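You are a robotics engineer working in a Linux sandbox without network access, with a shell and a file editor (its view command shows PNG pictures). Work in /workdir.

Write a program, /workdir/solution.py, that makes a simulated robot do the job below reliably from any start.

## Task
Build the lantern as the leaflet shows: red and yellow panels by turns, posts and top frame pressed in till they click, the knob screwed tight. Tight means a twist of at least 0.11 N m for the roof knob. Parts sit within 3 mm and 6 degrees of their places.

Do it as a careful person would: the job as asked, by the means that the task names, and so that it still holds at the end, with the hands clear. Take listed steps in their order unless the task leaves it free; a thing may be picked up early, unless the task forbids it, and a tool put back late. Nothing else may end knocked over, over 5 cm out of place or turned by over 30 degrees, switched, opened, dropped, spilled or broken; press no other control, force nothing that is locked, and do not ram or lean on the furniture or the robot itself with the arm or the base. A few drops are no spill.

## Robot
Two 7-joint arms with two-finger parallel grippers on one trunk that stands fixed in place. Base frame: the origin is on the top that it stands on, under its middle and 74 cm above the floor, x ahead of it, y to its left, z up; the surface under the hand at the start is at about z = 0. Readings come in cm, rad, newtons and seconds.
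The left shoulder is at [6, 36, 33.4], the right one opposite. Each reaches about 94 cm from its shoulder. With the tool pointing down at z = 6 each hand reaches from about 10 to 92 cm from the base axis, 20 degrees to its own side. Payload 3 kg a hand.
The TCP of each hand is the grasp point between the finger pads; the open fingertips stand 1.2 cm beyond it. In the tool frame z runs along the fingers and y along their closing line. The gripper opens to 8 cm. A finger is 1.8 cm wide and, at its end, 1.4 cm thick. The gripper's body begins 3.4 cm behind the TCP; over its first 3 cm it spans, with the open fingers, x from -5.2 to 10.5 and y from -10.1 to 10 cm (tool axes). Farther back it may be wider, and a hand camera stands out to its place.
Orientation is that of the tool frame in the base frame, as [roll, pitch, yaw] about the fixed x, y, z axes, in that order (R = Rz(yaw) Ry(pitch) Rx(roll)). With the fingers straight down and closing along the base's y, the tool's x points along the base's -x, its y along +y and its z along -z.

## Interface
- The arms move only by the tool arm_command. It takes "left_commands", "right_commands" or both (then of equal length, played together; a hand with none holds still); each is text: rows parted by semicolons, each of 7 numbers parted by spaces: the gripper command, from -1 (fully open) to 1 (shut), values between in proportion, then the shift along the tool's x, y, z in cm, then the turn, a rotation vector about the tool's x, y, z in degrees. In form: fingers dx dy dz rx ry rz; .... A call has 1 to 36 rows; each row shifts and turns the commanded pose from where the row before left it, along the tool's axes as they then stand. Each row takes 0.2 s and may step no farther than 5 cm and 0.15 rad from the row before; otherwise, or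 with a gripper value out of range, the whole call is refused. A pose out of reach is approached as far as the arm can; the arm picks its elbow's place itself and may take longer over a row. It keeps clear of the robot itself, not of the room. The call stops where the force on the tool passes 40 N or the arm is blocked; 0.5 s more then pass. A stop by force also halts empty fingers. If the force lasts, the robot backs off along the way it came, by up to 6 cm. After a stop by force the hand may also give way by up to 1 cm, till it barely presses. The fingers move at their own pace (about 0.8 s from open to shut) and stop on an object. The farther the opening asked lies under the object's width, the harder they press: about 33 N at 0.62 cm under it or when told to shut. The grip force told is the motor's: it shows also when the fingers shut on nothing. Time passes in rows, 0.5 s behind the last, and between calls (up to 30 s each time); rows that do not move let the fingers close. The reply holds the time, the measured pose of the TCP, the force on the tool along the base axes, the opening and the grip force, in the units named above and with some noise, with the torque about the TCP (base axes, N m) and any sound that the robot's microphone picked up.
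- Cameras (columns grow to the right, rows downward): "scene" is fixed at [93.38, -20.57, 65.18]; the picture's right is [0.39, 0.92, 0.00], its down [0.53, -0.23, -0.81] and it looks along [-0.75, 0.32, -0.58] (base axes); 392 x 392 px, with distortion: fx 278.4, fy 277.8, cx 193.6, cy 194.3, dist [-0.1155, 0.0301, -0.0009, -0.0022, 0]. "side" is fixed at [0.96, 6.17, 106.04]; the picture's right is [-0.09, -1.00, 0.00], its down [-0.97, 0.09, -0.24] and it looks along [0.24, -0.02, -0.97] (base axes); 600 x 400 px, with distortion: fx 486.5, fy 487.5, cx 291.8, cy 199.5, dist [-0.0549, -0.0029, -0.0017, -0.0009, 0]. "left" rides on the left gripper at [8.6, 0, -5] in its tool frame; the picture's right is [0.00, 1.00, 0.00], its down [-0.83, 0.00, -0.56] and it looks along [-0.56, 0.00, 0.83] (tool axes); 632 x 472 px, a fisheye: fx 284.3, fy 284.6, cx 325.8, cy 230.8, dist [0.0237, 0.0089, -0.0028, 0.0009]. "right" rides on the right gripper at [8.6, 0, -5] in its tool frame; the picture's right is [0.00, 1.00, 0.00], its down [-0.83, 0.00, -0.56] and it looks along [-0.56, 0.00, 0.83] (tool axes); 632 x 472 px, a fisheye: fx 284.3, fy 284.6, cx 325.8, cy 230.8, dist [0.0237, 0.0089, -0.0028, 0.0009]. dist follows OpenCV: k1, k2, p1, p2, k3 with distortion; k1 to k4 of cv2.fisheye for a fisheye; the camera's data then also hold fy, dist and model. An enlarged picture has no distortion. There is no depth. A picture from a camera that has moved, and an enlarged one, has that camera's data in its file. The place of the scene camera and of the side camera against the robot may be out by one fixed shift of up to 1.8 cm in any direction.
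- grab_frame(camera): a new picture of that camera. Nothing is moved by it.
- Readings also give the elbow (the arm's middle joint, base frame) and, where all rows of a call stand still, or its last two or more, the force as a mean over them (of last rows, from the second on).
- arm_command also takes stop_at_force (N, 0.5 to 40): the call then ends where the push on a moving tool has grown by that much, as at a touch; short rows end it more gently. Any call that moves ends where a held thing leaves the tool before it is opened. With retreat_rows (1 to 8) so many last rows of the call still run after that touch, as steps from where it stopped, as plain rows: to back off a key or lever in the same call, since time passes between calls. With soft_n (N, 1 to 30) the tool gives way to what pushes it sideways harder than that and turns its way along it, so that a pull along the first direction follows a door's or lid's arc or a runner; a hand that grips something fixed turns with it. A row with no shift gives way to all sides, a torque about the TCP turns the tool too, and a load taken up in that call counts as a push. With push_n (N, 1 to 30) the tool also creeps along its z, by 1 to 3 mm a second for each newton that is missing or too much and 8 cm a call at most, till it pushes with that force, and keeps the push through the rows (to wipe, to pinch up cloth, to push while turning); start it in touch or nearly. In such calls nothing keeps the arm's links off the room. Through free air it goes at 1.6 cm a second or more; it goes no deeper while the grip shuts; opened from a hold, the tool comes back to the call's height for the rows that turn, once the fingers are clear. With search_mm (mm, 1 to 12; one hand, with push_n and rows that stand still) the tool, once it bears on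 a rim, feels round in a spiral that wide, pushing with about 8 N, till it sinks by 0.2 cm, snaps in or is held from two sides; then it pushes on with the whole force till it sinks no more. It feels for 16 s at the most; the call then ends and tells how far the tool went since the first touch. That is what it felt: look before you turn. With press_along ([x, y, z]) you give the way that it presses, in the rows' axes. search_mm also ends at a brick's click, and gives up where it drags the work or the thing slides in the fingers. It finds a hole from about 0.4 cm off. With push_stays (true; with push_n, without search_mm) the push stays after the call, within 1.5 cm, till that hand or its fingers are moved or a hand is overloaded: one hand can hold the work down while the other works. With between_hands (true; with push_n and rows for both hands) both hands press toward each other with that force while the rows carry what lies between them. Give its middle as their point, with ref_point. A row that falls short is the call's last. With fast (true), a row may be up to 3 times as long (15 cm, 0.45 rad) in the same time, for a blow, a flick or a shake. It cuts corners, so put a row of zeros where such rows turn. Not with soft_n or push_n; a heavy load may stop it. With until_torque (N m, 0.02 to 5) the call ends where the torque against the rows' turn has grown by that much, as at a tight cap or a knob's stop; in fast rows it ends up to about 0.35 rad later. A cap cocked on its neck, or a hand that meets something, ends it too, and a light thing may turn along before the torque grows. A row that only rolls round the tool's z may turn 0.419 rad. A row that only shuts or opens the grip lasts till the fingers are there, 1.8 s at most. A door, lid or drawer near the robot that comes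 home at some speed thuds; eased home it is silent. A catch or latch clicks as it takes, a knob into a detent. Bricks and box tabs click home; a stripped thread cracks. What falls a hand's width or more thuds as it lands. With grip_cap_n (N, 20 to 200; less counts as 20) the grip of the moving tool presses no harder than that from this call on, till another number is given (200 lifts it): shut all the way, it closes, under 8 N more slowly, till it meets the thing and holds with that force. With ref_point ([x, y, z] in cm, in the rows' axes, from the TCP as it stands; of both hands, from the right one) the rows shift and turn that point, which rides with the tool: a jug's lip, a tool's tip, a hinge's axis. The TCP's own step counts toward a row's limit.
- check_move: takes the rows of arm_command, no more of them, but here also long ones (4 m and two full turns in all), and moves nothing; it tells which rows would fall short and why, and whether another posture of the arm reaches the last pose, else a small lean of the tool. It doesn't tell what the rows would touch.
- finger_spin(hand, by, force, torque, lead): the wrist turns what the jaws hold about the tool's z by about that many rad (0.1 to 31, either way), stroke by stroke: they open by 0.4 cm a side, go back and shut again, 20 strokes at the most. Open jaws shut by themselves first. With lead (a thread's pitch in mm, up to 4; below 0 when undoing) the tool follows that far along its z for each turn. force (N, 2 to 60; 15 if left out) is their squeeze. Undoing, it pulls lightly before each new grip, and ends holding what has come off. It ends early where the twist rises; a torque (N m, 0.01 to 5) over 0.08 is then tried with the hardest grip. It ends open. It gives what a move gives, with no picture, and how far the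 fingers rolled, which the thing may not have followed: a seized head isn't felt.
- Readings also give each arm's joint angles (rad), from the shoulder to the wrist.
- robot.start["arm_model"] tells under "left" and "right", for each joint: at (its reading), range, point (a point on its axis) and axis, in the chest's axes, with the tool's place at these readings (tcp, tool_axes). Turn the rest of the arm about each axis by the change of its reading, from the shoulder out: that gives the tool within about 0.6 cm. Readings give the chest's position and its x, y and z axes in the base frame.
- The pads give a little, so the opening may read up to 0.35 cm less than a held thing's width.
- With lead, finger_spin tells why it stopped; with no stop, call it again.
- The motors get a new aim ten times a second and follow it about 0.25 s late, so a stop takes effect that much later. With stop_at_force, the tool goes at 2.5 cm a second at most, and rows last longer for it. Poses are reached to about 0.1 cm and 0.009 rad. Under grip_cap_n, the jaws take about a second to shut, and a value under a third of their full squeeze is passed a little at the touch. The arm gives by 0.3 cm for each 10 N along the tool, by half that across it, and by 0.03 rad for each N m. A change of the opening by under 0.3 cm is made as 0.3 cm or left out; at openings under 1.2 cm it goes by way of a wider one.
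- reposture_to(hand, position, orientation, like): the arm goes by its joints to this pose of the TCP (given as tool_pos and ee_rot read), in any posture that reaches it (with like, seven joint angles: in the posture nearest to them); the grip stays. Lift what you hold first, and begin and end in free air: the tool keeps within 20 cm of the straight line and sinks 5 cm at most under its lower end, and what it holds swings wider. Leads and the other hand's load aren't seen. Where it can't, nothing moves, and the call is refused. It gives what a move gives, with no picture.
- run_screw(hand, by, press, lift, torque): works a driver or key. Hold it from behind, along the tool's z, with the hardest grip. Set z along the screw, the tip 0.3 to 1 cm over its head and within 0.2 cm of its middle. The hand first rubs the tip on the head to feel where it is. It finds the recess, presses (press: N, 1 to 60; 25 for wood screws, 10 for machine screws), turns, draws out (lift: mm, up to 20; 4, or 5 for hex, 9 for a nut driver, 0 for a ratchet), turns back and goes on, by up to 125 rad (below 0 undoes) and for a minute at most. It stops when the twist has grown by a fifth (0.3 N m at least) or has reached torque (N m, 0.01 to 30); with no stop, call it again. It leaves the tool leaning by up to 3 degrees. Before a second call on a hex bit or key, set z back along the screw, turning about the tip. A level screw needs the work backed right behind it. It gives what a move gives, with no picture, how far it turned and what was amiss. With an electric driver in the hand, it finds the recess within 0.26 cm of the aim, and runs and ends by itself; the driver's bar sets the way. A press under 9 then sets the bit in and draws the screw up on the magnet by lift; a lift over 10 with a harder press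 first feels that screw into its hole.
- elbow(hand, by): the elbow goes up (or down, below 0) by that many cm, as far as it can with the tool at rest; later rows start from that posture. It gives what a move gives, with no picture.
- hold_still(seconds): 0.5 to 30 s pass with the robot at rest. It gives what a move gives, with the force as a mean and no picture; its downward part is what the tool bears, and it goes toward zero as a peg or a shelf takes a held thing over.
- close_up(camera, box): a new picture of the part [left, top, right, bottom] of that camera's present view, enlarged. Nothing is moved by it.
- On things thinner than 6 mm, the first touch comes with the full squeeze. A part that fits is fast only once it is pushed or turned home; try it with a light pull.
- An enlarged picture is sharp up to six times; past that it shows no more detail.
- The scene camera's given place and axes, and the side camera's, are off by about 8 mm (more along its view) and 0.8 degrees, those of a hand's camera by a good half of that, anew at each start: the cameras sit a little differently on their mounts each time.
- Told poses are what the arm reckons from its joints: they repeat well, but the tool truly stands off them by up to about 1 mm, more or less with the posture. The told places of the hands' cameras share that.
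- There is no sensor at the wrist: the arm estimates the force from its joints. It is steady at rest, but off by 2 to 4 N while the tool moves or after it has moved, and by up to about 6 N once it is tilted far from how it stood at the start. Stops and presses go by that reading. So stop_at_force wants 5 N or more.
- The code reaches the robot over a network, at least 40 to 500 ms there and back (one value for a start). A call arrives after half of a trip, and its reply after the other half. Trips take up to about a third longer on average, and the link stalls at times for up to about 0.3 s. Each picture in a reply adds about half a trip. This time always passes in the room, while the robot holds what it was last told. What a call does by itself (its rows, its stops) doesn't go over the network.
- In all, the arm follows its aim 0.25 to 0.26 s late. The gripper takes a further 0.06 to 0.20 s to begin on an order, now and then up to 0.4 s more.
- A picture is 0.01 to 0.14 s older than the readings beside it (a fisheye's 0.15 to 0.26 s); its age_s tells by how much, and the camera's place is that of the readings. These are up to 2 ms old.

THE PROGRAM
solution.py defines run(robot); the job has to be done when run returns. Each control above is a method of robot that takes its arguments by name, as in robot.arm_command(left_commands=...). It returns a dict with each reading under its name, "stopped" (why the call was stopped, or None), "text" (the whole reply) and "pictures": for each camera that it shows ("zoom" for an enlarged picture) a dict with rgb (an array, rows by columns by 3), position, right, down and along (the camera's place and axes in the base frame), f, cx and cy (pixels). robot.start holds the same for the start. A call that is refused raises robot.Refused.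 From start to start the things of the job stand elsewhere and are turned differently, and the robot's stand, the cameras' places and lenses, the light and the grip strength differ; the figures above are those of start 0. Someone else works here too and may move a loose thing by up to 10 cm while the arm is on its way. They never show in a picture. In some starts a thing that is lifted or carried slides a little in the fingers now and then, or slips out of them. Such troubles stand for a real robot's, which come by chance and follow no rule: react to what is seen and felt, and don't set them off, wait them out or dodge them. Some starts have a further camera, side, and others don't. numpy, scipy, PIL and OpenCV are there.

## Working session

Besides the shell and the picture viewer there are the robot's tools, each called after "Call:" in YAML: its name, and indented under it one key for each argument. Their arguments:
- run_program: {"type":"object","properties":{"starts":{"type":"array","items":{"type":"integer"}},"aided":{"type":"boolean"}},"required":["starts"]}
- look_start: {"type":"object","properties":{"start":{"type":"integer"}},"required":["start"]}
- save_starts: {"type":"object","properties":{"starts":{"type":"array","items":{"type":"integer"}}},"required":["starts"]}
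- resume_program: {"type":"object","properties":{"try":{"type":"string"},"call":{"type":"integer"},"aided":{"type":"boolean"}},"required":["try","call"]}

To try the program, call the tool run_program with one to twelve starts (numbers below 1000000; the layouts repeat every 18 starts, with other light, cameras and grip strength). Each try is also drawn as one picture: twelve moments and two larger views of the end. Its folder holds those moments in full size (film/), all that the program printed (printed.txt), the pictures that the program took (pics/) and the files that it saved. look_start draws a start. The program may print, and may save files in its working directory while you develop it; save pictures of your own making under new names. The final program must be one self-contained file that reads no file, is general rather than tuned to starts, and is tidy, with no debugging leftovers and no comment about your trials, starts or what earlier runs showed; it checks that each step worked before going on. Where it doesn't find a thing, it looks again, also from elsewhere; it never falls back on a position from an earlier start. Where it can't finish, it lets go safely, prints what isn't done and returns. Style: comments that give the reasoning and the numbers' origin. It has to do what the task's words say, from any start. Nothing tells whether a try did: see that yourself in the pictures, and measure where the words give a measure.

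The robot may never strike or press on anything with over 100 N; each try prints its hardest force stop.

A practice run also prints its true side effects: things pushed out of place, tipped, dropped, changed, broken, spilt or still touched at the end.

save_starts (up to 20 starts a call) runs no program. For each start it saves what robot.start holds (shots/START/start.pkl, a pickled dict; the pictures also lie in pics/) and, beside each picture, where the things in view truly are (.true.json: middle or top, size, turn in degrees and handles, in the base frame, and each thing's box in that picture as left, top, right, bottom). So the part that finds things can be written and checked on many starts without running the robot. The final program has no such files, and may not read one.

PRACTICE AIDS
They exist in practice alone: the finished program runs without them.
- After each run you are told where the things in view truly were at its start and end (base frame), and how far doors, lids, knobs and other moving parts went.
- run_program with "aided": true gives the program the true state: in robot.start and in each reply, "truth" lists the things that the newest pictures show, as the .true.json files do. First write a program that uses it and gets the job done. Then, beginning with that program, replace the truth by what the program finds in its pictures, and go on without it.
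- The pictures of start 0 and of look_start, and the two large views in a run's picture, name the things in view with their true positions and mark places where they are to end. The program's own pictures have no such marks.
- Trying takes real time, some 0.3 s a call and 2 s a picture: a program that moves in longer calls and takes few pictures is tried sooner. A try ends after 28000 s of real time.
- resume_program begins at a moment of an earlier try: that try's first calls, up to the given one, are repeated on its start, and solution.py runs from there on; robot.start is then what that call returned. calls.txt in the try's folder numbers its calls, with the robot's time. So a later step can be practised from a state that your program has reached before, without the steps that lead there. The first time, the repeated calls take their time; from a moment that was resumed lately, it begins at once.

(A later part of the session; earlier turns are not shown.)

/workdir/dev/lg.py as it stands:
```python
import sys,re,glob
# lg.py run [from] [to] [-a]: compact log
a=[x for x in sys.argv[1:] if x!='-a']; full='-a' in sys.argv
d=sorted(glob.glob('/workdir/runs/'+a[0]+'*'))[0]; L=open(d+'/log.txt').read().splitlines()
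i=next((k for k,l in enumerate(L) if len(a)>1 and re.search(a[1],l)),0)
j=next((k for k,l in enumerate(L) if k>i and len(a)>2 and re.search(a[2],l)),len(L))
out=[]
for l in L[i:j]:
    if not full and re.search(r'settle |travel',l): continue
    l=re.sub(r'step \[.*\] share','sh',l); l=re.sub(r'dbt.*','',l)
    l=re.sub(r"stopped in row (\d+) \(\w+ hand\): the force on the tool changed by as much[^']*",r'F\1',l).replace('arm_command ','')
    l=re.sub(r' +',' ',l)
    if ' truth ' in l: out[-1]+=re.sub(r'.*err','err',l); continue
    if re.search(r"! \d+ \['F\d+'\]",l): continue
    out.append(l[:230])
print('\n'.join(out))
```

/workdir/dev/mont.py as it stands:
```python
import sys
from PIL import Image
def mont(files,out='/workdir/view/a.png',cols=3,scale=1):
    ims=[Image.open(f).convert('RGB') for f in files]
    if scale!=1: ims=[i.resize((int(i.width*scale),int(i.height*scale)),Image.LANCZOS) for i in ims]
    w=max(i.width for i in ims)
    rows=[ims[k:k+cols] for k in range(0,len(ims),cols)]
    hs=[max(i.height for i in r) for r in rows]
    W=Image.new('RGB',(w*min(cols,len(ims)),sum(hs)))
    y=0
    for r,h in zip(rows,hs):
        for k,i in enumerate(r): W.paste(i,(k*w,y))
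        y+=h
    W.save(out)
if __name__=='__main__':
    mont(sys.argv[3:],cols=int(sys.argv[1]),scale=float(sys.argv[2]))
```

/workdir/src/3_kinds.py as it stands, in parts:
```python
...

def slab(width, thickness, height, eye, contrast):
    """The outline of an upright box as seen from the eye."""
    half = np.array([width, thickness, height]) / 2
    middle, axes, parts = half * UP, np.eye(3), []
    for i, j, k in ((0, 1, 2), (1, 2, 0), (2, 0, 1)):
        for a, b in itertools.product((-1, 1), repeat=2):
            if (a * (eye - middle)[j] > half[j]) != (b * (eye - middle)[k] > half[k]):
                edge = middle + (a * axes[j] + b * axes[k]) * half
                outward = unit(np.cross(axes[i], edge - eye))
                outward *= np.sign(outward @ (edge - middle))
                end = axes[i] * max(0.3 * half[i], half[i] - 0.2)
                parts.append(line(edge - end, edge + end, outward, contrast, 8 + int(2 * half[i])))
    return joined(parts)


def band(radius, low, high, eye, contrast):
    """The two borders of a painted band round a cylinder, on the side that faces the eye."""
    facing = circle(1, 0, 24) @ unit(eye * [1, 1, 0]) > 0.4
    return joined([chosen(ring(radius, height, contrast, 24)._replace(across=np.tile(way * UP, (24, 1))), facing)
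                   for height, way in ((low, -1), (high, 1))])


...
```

View /workdir/view/a.png

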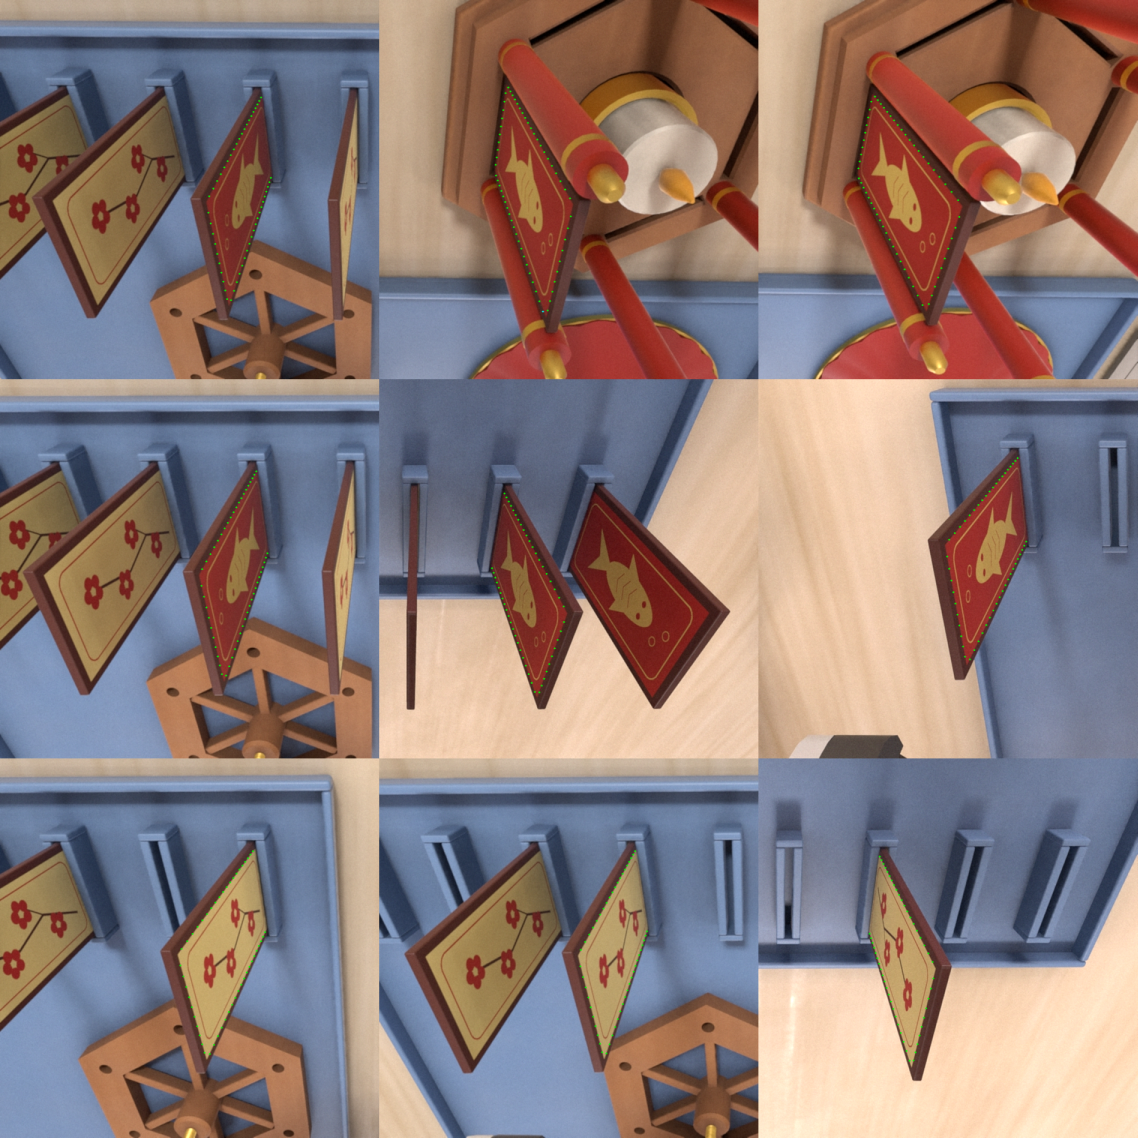

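```bash
cd /workdir; python3 - <<'E'
p='src/3_kinds.py'; s=open(p).read()
a=s.index("def slab("); b=s.index("def band(")
s=s[:a]+s[b:]; open(p,'w').write(s)
E
ls runs/026_start16/cp*; python3 dev/build.py resume 026_start16 308; sed -n 305,311p runs/026_start16/calls.txt | cut -c1-200
```

```text
runs/026_start16/cp0065.pkl
runs/026_start16/cp0105.pkl
runs/026_start16/cp0147.pkl
runs/026_start16/cp0170.pkl
runs/026_start16/cp0197.pkl
runs/026_start16/cp0228.pkl
runs/026_start16/cp0252.pkl
runs/026_start16/cp0283.pkl
runs/026_start16/cp0308.pkl
runs/026_start16/cp0336.pkl
runs/026_start16/cp0374.pkl
1934 lines
305 453.9 s hold_still
306 454.9 s arm_command
307 456.7 s arm_command
308 457.5 s arm_command
309 457.8 s check_move
310 457.9 s check_move
311 461.3 s arm_command
```

Call:
resume_program:
  try: "runs/026_start16"
  call: 308
  aided: true

```text
start 16: the program ran to its end; ended at 1295 s after 432 calls; force stops 0; side effects: none; picture: runs/029_start16/film.png
truly, at the start (base frame, cm): lantern base middle [39.0, 0.0, 1.2], turned -90.0 degrees; candle holder middle [25.4, -2.7, 1.4], turned -48.0 degrees; battery candle middle [14.7, 24.1, 3.5], turned 100.0 degrees; fish panel middle [26.7, 35.2, 6.1], turned -88.0 degrees; blossom panel middle [35.3, 35.5, 6.1], turned -88.0 degrees; fish panel middle [30.9, 35.3, 6.1], turned -88.0 degrees; blossom panel middle [39.5, 35.6, 6.1], turned -88.0 degrees; fish panel middle [43.7, 35.7, 6.1], turned -88.0 degrees; blossom panel middle [47.7, 35.8, 6.1], turned -88.0 degrees; lantern roof middle [42.0, -21.1, 2.9], turned -91.0 degrees; lantern post middle [27.8, -35.2, 6.7], turned -91.0 degrees; lantern post middle [32.0, -35.2, 6.7], turned -91.0 degrees; lantern post middle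 [36.2, -35.3, 6.7], turned -91.0 degrees; lantern post middle [40.4, -35.4, 6.7], turned -91.0 degrees; lantern post middle [44.6, -35.5, 6.7], turned -91.0 degrees; lantern post middle [48.8, -35.5, 6.7], turned -91.0 degrees
truly, at the end (base frame, cm): lantern base middle [38.9, 0.0, 1.2], turned 172.0 degrees; candle holder middle [38.9, 0.1, 2.6], turned -126.0 degrees; battery candle middle [38.8, 0.0, 5.0], turned -105.0 degrees; fish panel middle [42.6, -3.0, 6.7], turned 52.0 degrees; blossom panel middle [38.2, -4.7, 6.7], turned 172.0 degrees; fish panel middle [33.7, -2.0, 6.7], turned 112.0 degrees; blossom panel middle [34.4, 3.4, 6.7], turned 52.0 degrees; fish panel middle [39.6, 5.6, 6.7], turned 172.0 degrees; blossom panel middle [43.3, 1.8, 6.7], turned -68.0 degrees; lantern roof middle [38.9, -0.1, 15.9], turned -159.0 degrees; lantern post middle [41.1, -5.6, 7.3], turned -112.0 degrees; lantern post middle [44.8, -0.9, 7.3], turned -67.0 degrees; lantern post middle [35.2, -4.7, 7.3], turned 36.0 degrees; lantern post middle [42.6, 4.7, 7.3], turned 51.0 degrees; lantern post middle [32.9, 0.9, 7.3], turned -147.0 degrees; lantern post middle [36.7, 5.6, 7.3], turned 65.0 degrees
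Trying again: the knob hasn't stayed in its place.
Stopped the knob can't be found
```

```bash
cd /workdir; python3 dev/lg.py 029 | cut -c1-220 | head -120
```

```text
 285 ===== red panel (43.38 35.60 0.60 T0.0 y92.2) 457.5 call 310
 285 WAY 0.8 left (43.38 35.60 10.30 t0.0 h92 y-88) -> (33.72 -0.21 10.93 t0.1 h88 y-91) True 0.3
 289 fit#1 red panel (43.67 35.68 0.59 T1.7 y91.7) sh 1.00 n50 err [ 0.13 -0.02 -0.01] tilt 1 yaw -88.0
 293 gripped red panel 0.26 [ 0.018 -0. -0. ]
 299 fit#2 red panel hold (29.76 -0.11 14.70 T0.4 y88.5) sh 0.96 n54 err [ 0.14 -0.04 -0. ] tilt 0 yaw -90.0
 301 fit#3 lantern (38.97 -0.27 0.02 T0.1 y29.0) sh 0.80 n659 
 301 lean [] [([38.9, -0.2, 1.2], -91.0)]
 312 touch -0.017 [ 0.02 -0.048] [-0.8 -0.5 2.2]
 318 fit#4 red panel (33.78 -0.21 1.20 T0.2 y89.7) sh 0.98 n59 err [ 0.09 -0. -0. ] tilt 0 yaw -90.0
 318 ===== red panel (30.79 35.13 0.60 T0.0 y92.2) 494.6 call 336
 322 way? 2.2 right (30.79 35.13 10.30 t0.0 h-88 y92) -> (41.51 -4.80 10.92 t0.1 h34 y-151) 8 right hand would fall short: row 7 (row 7: the arm would meet the other arm; short by 2.4 cm and 0.0 rad; another posture of t
 324 way? 2.4 right (30.79 35.13 10.30 t0.0 h92 y-88) -> (41.51 -4.80 10.92 t0.1 h34 y-151) 12 right hand would fall short: row 11 (row 11: the arm would meet the other arm; short by 2.4 cm and 0.0 rad; another posture o
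 327 way? 3.3 right (30.79 35.13 10.90 t0.0 h-88 y92) -> (41.51 -4.80 11.52 t0.1 h34 y-151) 8 right hand would fall short: row 7 (row 7: the arm would meet the other arm; short by 2.4 cm and 0.0 rad; another posture of t
 329 way? 3.4 right (30.79 35.13 10.90 t0.0 h92 y-88) -> (41.51 -4.80 11.52 t0.1 h34 y-151) 12 right hand would fall short: row 11 (row 11: the arm would meet the other arm; short by 1.2 cm and 0.0 rad; another posture o
 330 WAY 4.3 right (30.79 35.13 10.90 t10.0 h-88 y92) -> (41.51 -4.80 11.52 t9.9 h-151 y29) True 0.3
 336 fit#5 red panel (30.91 35.33 0.60 T1.3 y91.9) sh 1.00 n50 err [-0.12 0.02 0. ] tilt 1 yaw -88.0
 341 gripped red panel 0.26 [ 0.02 -0. 0.029]
 350 fit#6 red panel hold (43.46 -8.25 14.62 T0.9 y28.8) sh 0.93 n52 err [-0.05 0.05 0.02] tilt 1 yaw -151.0
 351 fit#7 lantern (38.78 -0.27 0.04 T0.1 y28.9) sh 0.83 n349 
 351 lean [('fish', 0)] [([38.9, -0.2, 1.2], -91.0)]
 364 touch 0.002 [0.05 0.079] [1.3 0.1 0.6]
 370 fit#8 red panel (41.40 -4.77 1.26 T1.5 y29.3) sh 0.82 n49 err [0.15 0.06 0.06] tilt 1 yaw -151.0
 370 ===== red panel (26.59 34.97 0.60 T0.0 y92.2) 546.9 call 374
 372 way? 4.7 right (26.59 34.97 10.30 t0.0 h92 y-88) -> (41.47 4.20 10.93 t0.1 h61 y-31) 11 right hand would fall short: row 10, 11, 12 (row 10: the arm would meet the other arm; short by 6.2 cm and 0.0 rad; another pos
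 373 way? 4.7 right (26.59 34.97 10.30 t10.0 h-88 y92) -> (41.47 4.20 10.93 t10.0 h148 y-31) 6 right hand would fall short: row 5 (row 5: the arm would meet the other arm; short by 1.8 cm and 0.0 rad; another posture of 
 375 WAY 5.6 right (26.59 34.97 10.30 t10.0 h-88 y-88) -> (41.47 4.20 10.93 t10.0 h148 y149) True 0.3
 382 fit#9 red panel (26.70 35.23 0.59 T1.3 y91.7) sh 1.00 n50 err [-0.12 0.04 -0.01] tilt 1 yaw -88.0
 388 gripped red panel 0.26 [ 0.026 -0. -0.028]
 398 fit#10 red panel hold (43.44 7.63 14.80 T0.5 y-31.2) sh 0.75 n42 err [-0.02 -0.05 0. ] tilt 1 yaw 149.0
 398 fit#11 red panel hold (43.46 7.64 14.82 T0.7 y-31.5) sh 0.84 n47 err [-0.07 -0. 0.02] tilt 1 yaw 149.0
 400 fit#12 lantern (38.87 -0.27 0.04 T0.1 y29.0) sh 0.83 n335 
 400 lean [('fish', 1), ('fish', 0)] [([38.9, -0.2, 1.2], -91.0)]
 417 touch 0.001 [0.029 0.047] [ 0.8 -0.1 0.6]
 424 fit#13 red panel (41.56 4.15 1.21 T0.0 y-30.8) sh 1.00 n60 err [-0.04 -0.05 0.01] tilt 0 yaw 149.0
 424 ===== yellow panel (47.58 35.76 0.60 T0.0 y92.2) 599.8 call 409
 430 WAY 0.4 left (47.58 35.76 10.30 t0.0 h-88 y92) -> (36.34 4.29 10.93 t0.1 h136 y-151) True 0.3
 434 fit#14 yellow panel (47.87 35.76 0.60 T1.5 y91.8) sh 1.00 n50 err [ 0.02 -0.04 -0. ] tilt 2 yaw -88.0
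 440 gripped yellow panel 0.26 [-0.036 -0. 0.037]
 454 fit#15 yellow panel hold (34.46 7.68 14.77 T0.6 y-152.2) sh 0.95 n53 err [ 0.11 -0. 0.07] tilt 0 yaw 29.0
 456 fit#16 lantern (39.04 -0.26 0.01 T0.0 y29.0) sh 0.67 n260 
 456 lean [('fish', 0), ('fish', 1), ('fish', 0)] [([38.9, -0.2, 1.2], -91.0)]
 467 touch 1.076 [0.008 0.01 ] [-0.2 0.8 0. ]
 470 pressed 0.996 [ 0.008 -0.01 ] [1.2 2.8 0.6] 0
 474 fit#17 yellow panel hold (34.57 7.74 14.68 T0.2 y-150.6) sh 1.00 n56 err [ 0.15 -0.06 -0.02] tilt 0 yaw 31.0
 476 fit#18 lantern (39.04 -0.28 0.02 T0.0 y29.2) sh 0.66 n256 
 476 lean [('fish', 0), ('fish', 2), ('fish', 0)] [([38.9, -0.2, 1.2], -91.0)]
 489 touch -0.03 [-0.003 0.011] [-0.3 2.6 1.8]
 496 fit#19 yellow panel (36.49 4.27 1.18 T0.2 y-150.3) sh 1.00 n60 err [ 0.08 -0.02 -0.02] tilt 0 yaw 30.0
 496 ===== yellow panel (39.18 35.44 0.60 T0.0 y92.2) 668.1 call 451
 496 WAY 1.9 left (39.18 35.44 10.30 t0.0 h92 y-88) -> (36.39 -4.75 10.92 t0.0 h-14 y149) True 0.3
 501 fit#20 yellow panel (39.45 35.51 0.60 T1.6 y91.9) sh 1.00 n50 err [ 0.11 -0.08 -0.01] tilt 2 yaw -88.0
 506 gripped yellow panel 0.26 [ 0.02 0. -0.024]
 513 fit#21 yellow panel hold (34.63 -8.32 14.52 T1.1 y-31.4) sh 0.80 n45 err [0.03 0.02 0.01] tilt 0 yaw 149.0
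 515 fit#22 lantern (39.00 -0.30 0.04 T0.1 y29.4) sh 0.68 n259 
 515 lean [('fish', 0), ('fish', 2), ('fish', 0), ('blos', 0)] [([38.9, -0.2, 1.2], -91.0)]
 528 touch -0.046 [-0.044 -0.033] [-0.2 2.4 1.8]
 534 fit#23 yellow panel (36.37 -4.78 1.23 T0.1 y-30.4) sh 0.80 n33 err [ 0.17 -0.07 0.03] tilt 0 yaw 150.0
 534 ===== yellow panel (34.99 35.28 0.60 T0.0 y92.2) 709.6 call 479
 540 WAY 2.4 right (34.99 35.28 10.30 t0.0 h-88 y92) -> (44.19 -0.34 10.95 t0.1 h107 y89) True 0.3
 546 fit#24 yellow panel (35.13 35.40 0.60 T1.5 y91.8) sh 1.00 n50 err [-0.03 -0.09 -0. ] tilt 2 yaw -88.0
 550 gripped yellow panel 0.26 [-0.01 0. -0.056]
 557 fit#25 yellow panel hold (48.29 -0.29 14.72 T0.5 y88.9) sh 0.98 n55 err [-0.02 -0.04 0.02] tilt 0 yaw -90.0
 558 fit#26 lantern (38.83 -0.32 0.06 T0.2 y29.2) sh 0.78 n279 
 558 lean [('fish', 0), ('fish', 2), ('blos', 0), ('fish', 0), ('blos', 0)] [([38.9, -0.2, 1.2], -91.0)]
 574 touch -0.097 [ 0.018 -0.027] [1. 0.9 0.2]
 582 fit#27 yellow panel (43.99 -0.42 1.22 T0.4 y89.4) sh 0.86 n38 err [-0.14 -0.01 0.02] tilt 0 yaw -90.0
 582 ===== top frame (42.51 21.16 0.60 T0.0 y31.3) 760.4 call 509
 586 inspect top frame (42.23 21.39 0.60 T0.0 y28.0) 0.884
 595 inspect top frame (42.30 21.34 0.60 T0.0 y28.0) 0.925
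 597 fit#28 top frame (42.40 21.23 0.60 T0.2 y31.8) sh 0.95 n288 err [ 3.41 15.44 -3.3 ] tilt 0 yaw 31.0
 597 WAY 0.4 left (42.41 21.24 4.30 t0.2 h45 y77) -> (38.79 -0.27 16.15 t0.2 h129 y134) True 2.2
 604 fit#29 top frame (42.59 21.23 0.61 T0.2 y31.8) sh 0.94 n145 err [ 3.59 15.44 -3.29] tilt 0 yaw 31.0
 608 gripped top frame 2.1 [-0.027 0. -0.057]
 624 fit#30 top frame hold (49.55 10.04 17.54 T0.3 y89.5) sh 0.65 n87 err [ 5.44 7.32 13.64] tilt 0 yaw -15.0
 624 fit#31 top frame hold (49.55 10.03 17.54 T0.3 y89.5) sh 0.63 n85 err [ 5.44 7.32 13.64] tilt 0 yaw -15.0
 626 fit#32 lantern (39.07 -0.35 -0.01 T0.2 y29.2) sh 0.52 n168 
 626 lean [('fish', 0), ('blos', 0), ('fish', 2), ('blos', 0), ('fish', 0), ('blos', 0)] [([38.9, -0.2, 1.2], -91.0)]
 634 touch 0.094 [-0.067 0.002] [0. 1.2 0.9]
 635 ! 545 ['heard: snap', 'F1']
 637 pressed -0.256 [-0.017 0.042] [0.8 3.3 1.7] 1
 641 ===== roof (42.08 -20.73 0.60 T0.0 y6.6) 826.7 call 549
 648 inspect roof (41.79 -20.41 0.60 T0.0 y-32.5) 0.734
 661 inspect roof (42.27 -21.19 0.60 T0.0 y16.6) 0.833
 663 fit#33 roof (42.12 -21.14 0.57 T0.1 y28.3) sh 0.93 n263 err [ 0.12 -0.04 -0.03] tilt 0 yaw -91.0
 664 WAY 0.4 right (42.13 -21.14 5.32 t0.1 h9 y-77) -> (39.02 -0.33 18.34 t0.2 h153 y-46) True 3.0
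 671 fit#34 roof (41.92 -21.13 0.59 T0.2 y28.3) sh 0.98 n130 err [-0.07 -0.03 -0.01] tilt 0 yaw -91.0
 677 gripped roof 2.86 [-0.018 0. 0.013]
 686 fit#35 roof hold (28.35 -10.78 22.57 T0.4 y59.1) sh 0.75 n93 err [-0.04 -0.06 -0.03] tilt 0 yaw -60.0
 686 fit#36 roof hold (28.35 -10.78 22.57 T0.4 y59.0) sh 0.74 n93 err [-0.04 -0.06 -0.03] tilt 0 yaw -60.0
 688 fit#37 lantern (38.85 -0.20 -0.01 T0.2 y28.6) sh 0.61 n61 
 688 lean [('fish', 2), ('blos', 0), ('fish', 2), ('blos', 0), ('fish', 0), ('blos', 0)] [([38.9, -0.2, 1.2], -91.0)]
 704 touch 0.044 [ 0.022 -0.009] [ 1.7 -0.2 0.8]
 712 fit#38 roof (38.82 -0.19 13.62 T0.3 y58.6) sh 0.89 n115 err [-0.07 0.02 0.02] tilt 0 yaw -61.0
 712 ===== knob (25.86 -25.28 1.88 t90.0 h-102 y78) 887.6 call 589
 718 inspect knob (26.48 -24.26 0.60 T0.0 y-5.5) 0.714
 727 inspect knob (26.34 -24.87 1.88 t90.0 h-98 y82) 0.727
 729 fit#39 knob (26.40 -25.30 1.88 t90.0 h-96 y84) sh 0.88 n118 err [ -9.61 -18.71 -4.82] tilt 0 yaw 150.0
 737 WAY 13.3 right (26.55 -23.86 2.93 t33.2 h60 y-96) -> (40.68 -27.39 2.36 t50.4 h-13 y-15) False 2.55
 747 fit#40 knob (26.46 -25.34 1.91 t90.0 h-95 y85) sh 0.56 n32 err [ -9.55 -18.75 -4.79] tilt 0 yaw 150.0
 755 gripped knob 2.46 [-0.075 -0. -0.014]
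 766 fit#41 knob hold (39.72 -27.14 3.32 T9.5 y150.5) sh 0.13 n4 err [ 0.64 -20.81 -2.1 ] tilt 0 yaw -49.0
 766 fit#42 knob hold (39.72 -27.03 3.42 T10.2 y153.4) sh 0.32 n11 err [ 0.59 -20.86 -2.01] tilt 0 yaw -49.0
 773 touch -0.112 [-0.03 -0.001] [-0.1 3.2 -0.5]
 776 ===== knob (40.00 -27.00 0.75 T10.0 y150.0) 949.5 call 626
 785 inspect knob (40.09 -27.23 0.60 T0.0 y11.6) 0.739
 793 inspect knob (39.90 -27.11 0.60 T0.0 y7.8) 0.719
 795 fit#43 knob (39.95 -27.09 0.63 T0.1 y12.9) sh 0.71 n66 err [ 1.15 -20.88 -4.77] tilt 0 yaw -49.0
 797 WAY 0.8 right (39.95 -27.08 2.08 t0.1 h114 y118) -> (38.79 -0.18 20.28 t0.2 h162 y59) True 2.55
 805 fit#44 knob (39.98 -27.13 0.64 T0.2 y12.9) sh 0.71 n36 err [ 1.18 -20.93 -4.76] tilt 0 yaw -49.0
 809 gripped knob 2.54 [ 0.014 -0. -0.011]
 818 fit#45 knob hold (38.71 -0.18 21.32 T0.7 y-46.2) sh 0.69 n44 err [-0.21 0.01 7.32] tilt 0 yaw -61.0
 818 fit#46 knob hold (38.73 -0.13 21.33 T2.7 y-46.4) sh 0.83 n52 err [-0.22 -0. 7.33] tilt 0 yaw -61.0
 820 fit#47 lantern (38.85 -0.16 0.03 T0.1 y28.6) sh 0.91 n116 
 820 lean [('fish', 2), ('blos', 0), ('fish', 2), ('blos', 0), ('fish', 0), ('blos', 0)] [([38.9, -0.2, 1.2], -91.0)]
 825 touch 0.009 [0.03 0.013] [ 1.7 -0.3 1. ]
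 887 spin [-0.44 -0.16 -0.2 ] None 10.001 [-0.14 0.11 -0.12] 3.9 -0.044
 964 spin [-0.77 -0.09 -0.37] None 10.001 [-0.08 -0.12 -0.12] 3.9 0.106
1031 spin [-1.02 -0.08 0.09] None 10.001 [-0.23 0.08 -0.17] 3.89 0.176
1103 spin [-0.95 -0.14 0.58] None 10.001 [-0.18 0.2 -0.15] 3.87 0.033
1120 ! 663 finger_spin ['stopped: the twist at the wrist rose to the torque asked for']
```

View /workdir/runs/029_start16/film.png

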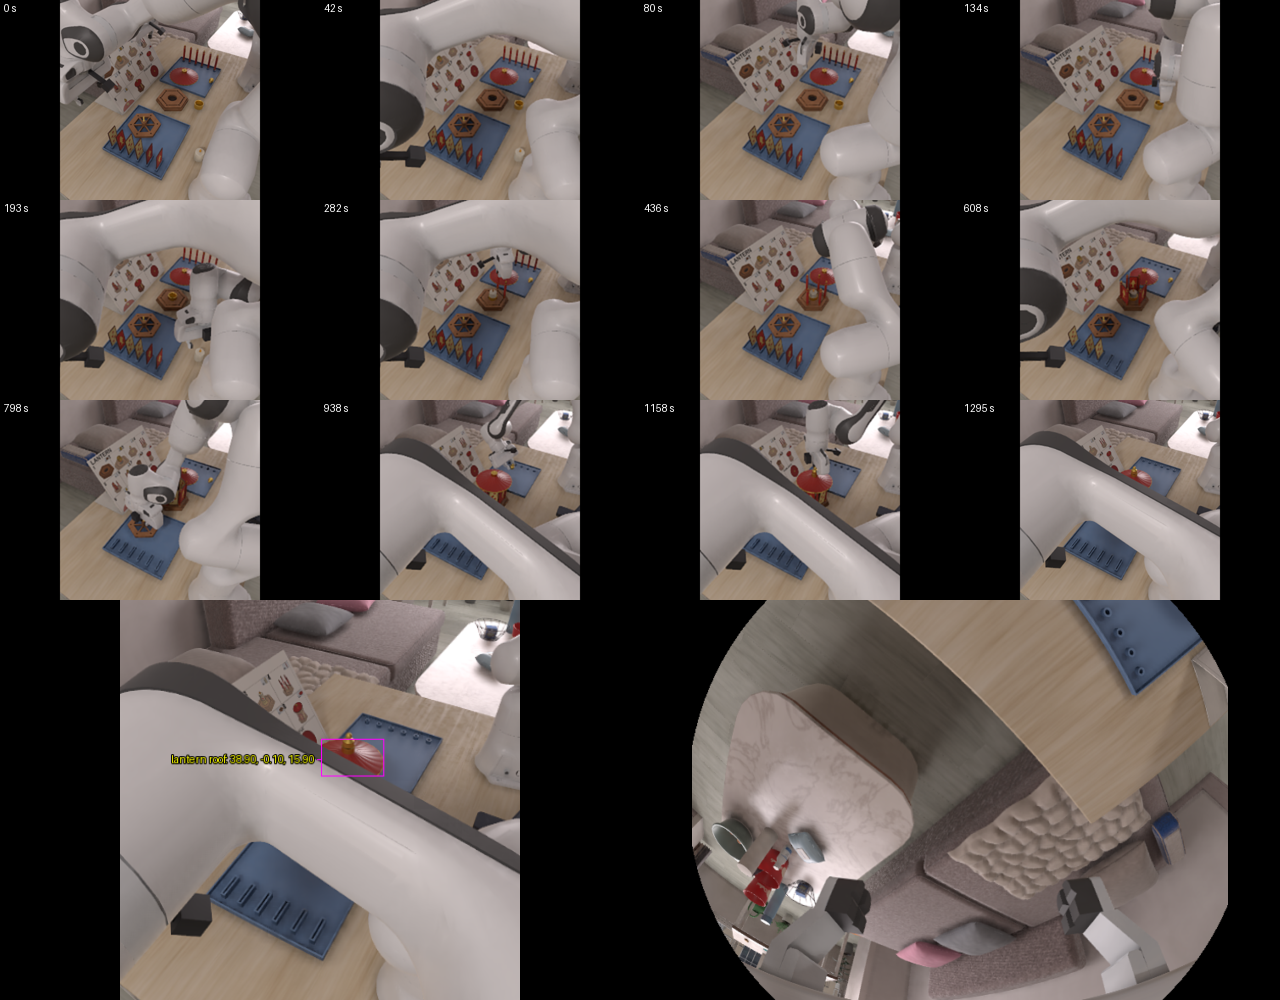

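```bash
cd /workdir; python3 dev/lg.py 029 "touch 0.009" -a | cut -c1-250 | head -50; grep -n "finger_spin" -A1 runs/029_start16/calls.txt | head -30; ls runs/029_start16 | head -100 | tr '\n' ' '; cat runs/029_start16/printed.txt | head
```

```text
 825 touch 0.009 [0.03 0.013] [ 1.7 -0.3 1. ]
 887 spin [-0.44 -0.16 -0.2 ] None 10.001 [-0.14 0.11 -0.12] 3.9 -0.044
 964 spin [-0.77 -0.09 -0.37] None 10.001 [-0.08 -0.12 -0.12] 3.9 0.106
1031 spin [-1.02 -0.08 0.09] None 10.001 [-0.23 0.08 -0.17] 3.89 0.176
1103 spin [-0.95 -0.14 0.58] None 10.001 [-0.18 0.2 -0.15] 3.87 0.033
1120 ! 663 finger_spin ['stopped: the twist at the wrist rose to the torque asked for']
1120 spin [-0.29 0.14 0.49] the twist at the wrist rose to the torque asked for 0.209 [ 0.08 -0.02 -0.23] 3.84 0.312
1124 twist (38.90 0.06 20.65 t2.5 h61 y47) [-0.19 0.15 0.18] [-4.8 -2. 20. ] 2.45
1126 twist (38.89 0.04 20.65 t2.4 h51 y34) [-0.04 0.38 0.07] [-2.9 -0.5 18.1] 2.46
1128 twist (38.90 0.05 20.67 t2.3 h59 y21) [-0.1 0.42 0.11] [-1.8 0.4 16.4] 2.42
1134 fit#48 knob (38.77 -0.04 18.18 T0.6 y-46.4) sh 0.39 n20 err [-0.15 0.07 4.18] tilt 0 yaw -159.0
1137 fit#49 knob (38.78 -0.04 18.20 T0.5 y-46.4) sh 0.43 n25 err [-0.12 0.08 4.2 ] tilt 0 yaw -159.0
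1137 SETBACK the knob hasn't stayed in its place
1137 ===== knob (38.82 -0.15 18.23 T0.1 y-46.4) 1187.4 call 676
1142 travel right (36.69 -1.47 31.90 t0.0 h30 y-150) [ 0.019 -0.088 0.046 0.003 -0.003 -0. ] None
1144 inspect knob (30.50 10.35 0.00 T0.0 y-6.3) 0.172
1149 travel right (27.21 4.82 22.15 t15.0 h-120 y60) [ 0.021 0.003 -0.004 0.004 -0.001 0.004] None
1151 inspect knob (23.56 -3.52 1.28 t90.0 h-57 y123) 0.165
1152 fit#50 knob (21.47 -3.06 1.28 t90.0 h-60 y120) sh 0.00 n0 err [-12.37 -2.31 -6.02] tilt 0 yaw -147.0
1152 fit#51 knob (21.60 -2.40 -2.21 T82.4 y-173.1) sh 0.00 n0 err [-12.39 -1.77 -9.26] tilt 0 yaw -147.0
1155 travel right (38.00 -34.00 36.00 t0.0 h-165 y15) [ 0.1 0.03 0.05 -0.007 0. -0.002] None
1159 travel right (38.00 -29.00 36.00 t0.0 h-90 y90) [-0.01 0.05 0.05 0. 0.004 0.005] None
1164 travel right (34.00 -24.00 36.00 t0.0 h-5 y175) [-0.03 0. 0.03 0.003 -0.002 -0. ] None
1169 search knob (32.61 -3.82 1.28 t90.0 h-48 y132) 0.153
1171 travel right (32.00 -10.00 30.00 t0.0 h-0 y180) [ 0.08 -0.01 -0.01 0.002 0. -0.004] None
1175 travel right (36.00 -52.00 34.00 t0.0 h-30 y150) [ 0.08 -0.01 -0.02 0. -0. 0.001] None
1179 travel right (50.00 -36.00 34.00 t0.0 h-180 y0) [0.02 0.06 0.01 0.002 0.002 0.002] None
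1186 search knob (37.98 -7.43 1.28 t90.0 h6 y-174) 0.159
1189 travel right (32.00 -64.00 38.00 t0.0 h135 y-45) [ 0.01 0.03 0. -0.001 -0.006 -0.002] None
1191 travel left (38.00 34.00 36.00 t0.0 h165 y-15) [ 0. 0.03 0. -0.002 -0.002 -0.001] None
1195 travel left (38.00 29.00 36.00 t0.0 h90 y-90) [-0.02 0.02 -0.01 0.003 -0.001 0.002] None
1199 travel left (34.00 24.00 36.00 t0.0 h5 y-175) [ 0.03 -0.08 -0.02 -0.002 0.005 0.003] None
1207 search knob (37.97 -7.35 1.28 t90.0 h7 y-173) 0.142
1211 travel left (32.00 10.00 30.00 t0.0 h0 y-180) [ 0.04 0.04 -0.01 0.001 -0.003 -0.005] None
1215 travel left (36.00 52.00 34.00 t0.0 h30 y-150) [-0.24 0.01 0.01 0. -0.002 0.004] None
1221 travel left (50.00 36.00 34.00 t0.0 h-180 y0) [0.02 0.02 0. 0.006 0.002 0.005] None
1231 search knob (45.81 -2.67 1.28 t90.0 h-114 y66) 0.129
1236 travel left (32.00 64.00 38.00 t0.0 h-135 y45) [ 0.15 0.04 -0.16 -0.003 0.004 -0.005] None
655:655 1032.3 s finger_spin
656-656 1033.9 s arm_command
657:657 1073.6 s finger_spin
658-658 1075.2 s arm_command
659:659 1115.4 s finger_spin
660-660 1117.1 s arm_command
661:661 1158.0 s finger_spin
662-662 1159.0 s arm_command
663:663 1172.1 s finger_spin
664-664 1173.5 s arm_command
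calls.txt cp0310.pkl cp0336.pkl cp0374.pkl cp0409.pkl cp0451.pkl cp0479.pkl cp0509.pkl cp0549.pkl cp0589.pkl cp0626.pkl cp0676.pkl film film.png fit001.jpg fit001.pkl fit002.jpg fit002.pkl fit003.jpg fit003.pkl fit004.jpg fit004.pkl fit005.jpg fit005.pkl fit006.jpg fit006.pkl fit007.jpg fit007.pkl fit008.jpg fit008.pkl fit009.jpg fit009.pkl fit010.jpg fit010.pkl fit011.jpg fit011.pkl fit012.jpg fit012.pkl fit013.jpg fit013.pkl fit014.jpg fit014.pkl fit015.jpg fit015.pkl fit016.jpg fit016.pkl fit017.jpg fit017.pkl fit018.jpg fit018.pkl fit019.jpg fit019.pkl fit020.jpg fit020.pkl fit021.jpg fit021.pkl fit022.jpg fit022.pkl fit023.jpg fit023.pkl fit024.jpg fit024.pkl fit025.jpg fit025.pkl fit026.jpg fit026.pkl fit027.jpg fit027.pkl fit028.jpg fit028.pkl fit029.jpg fit029.pkl fit030.jpg fit030.pkl fit031.jpg fit031.pkl fit032.jpg fit032.pkl fit033.jpg fit033.pkl fit034.jpg fit034.pkl fit035.jpg fit035.pkl fit036.jpg fit036.pkl fit037.jpg fit037.pkl fit038.jpg fit038.pkl fit039.jpg fit039.pkl fit040.jpg fit040.pkl fit041.jpg fit041.pkl fit042.jpg fit042.pkl fit043.jpg fit043.pkl Trying again: the knob hasn't stayed in its place.
Stopped the knob can't be found
```

```bash
cd /workdir; python3 dev/mont.py 3 0.7 runs/029_start16/fit04[4-9].jpg
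```

```text
(no output)
```

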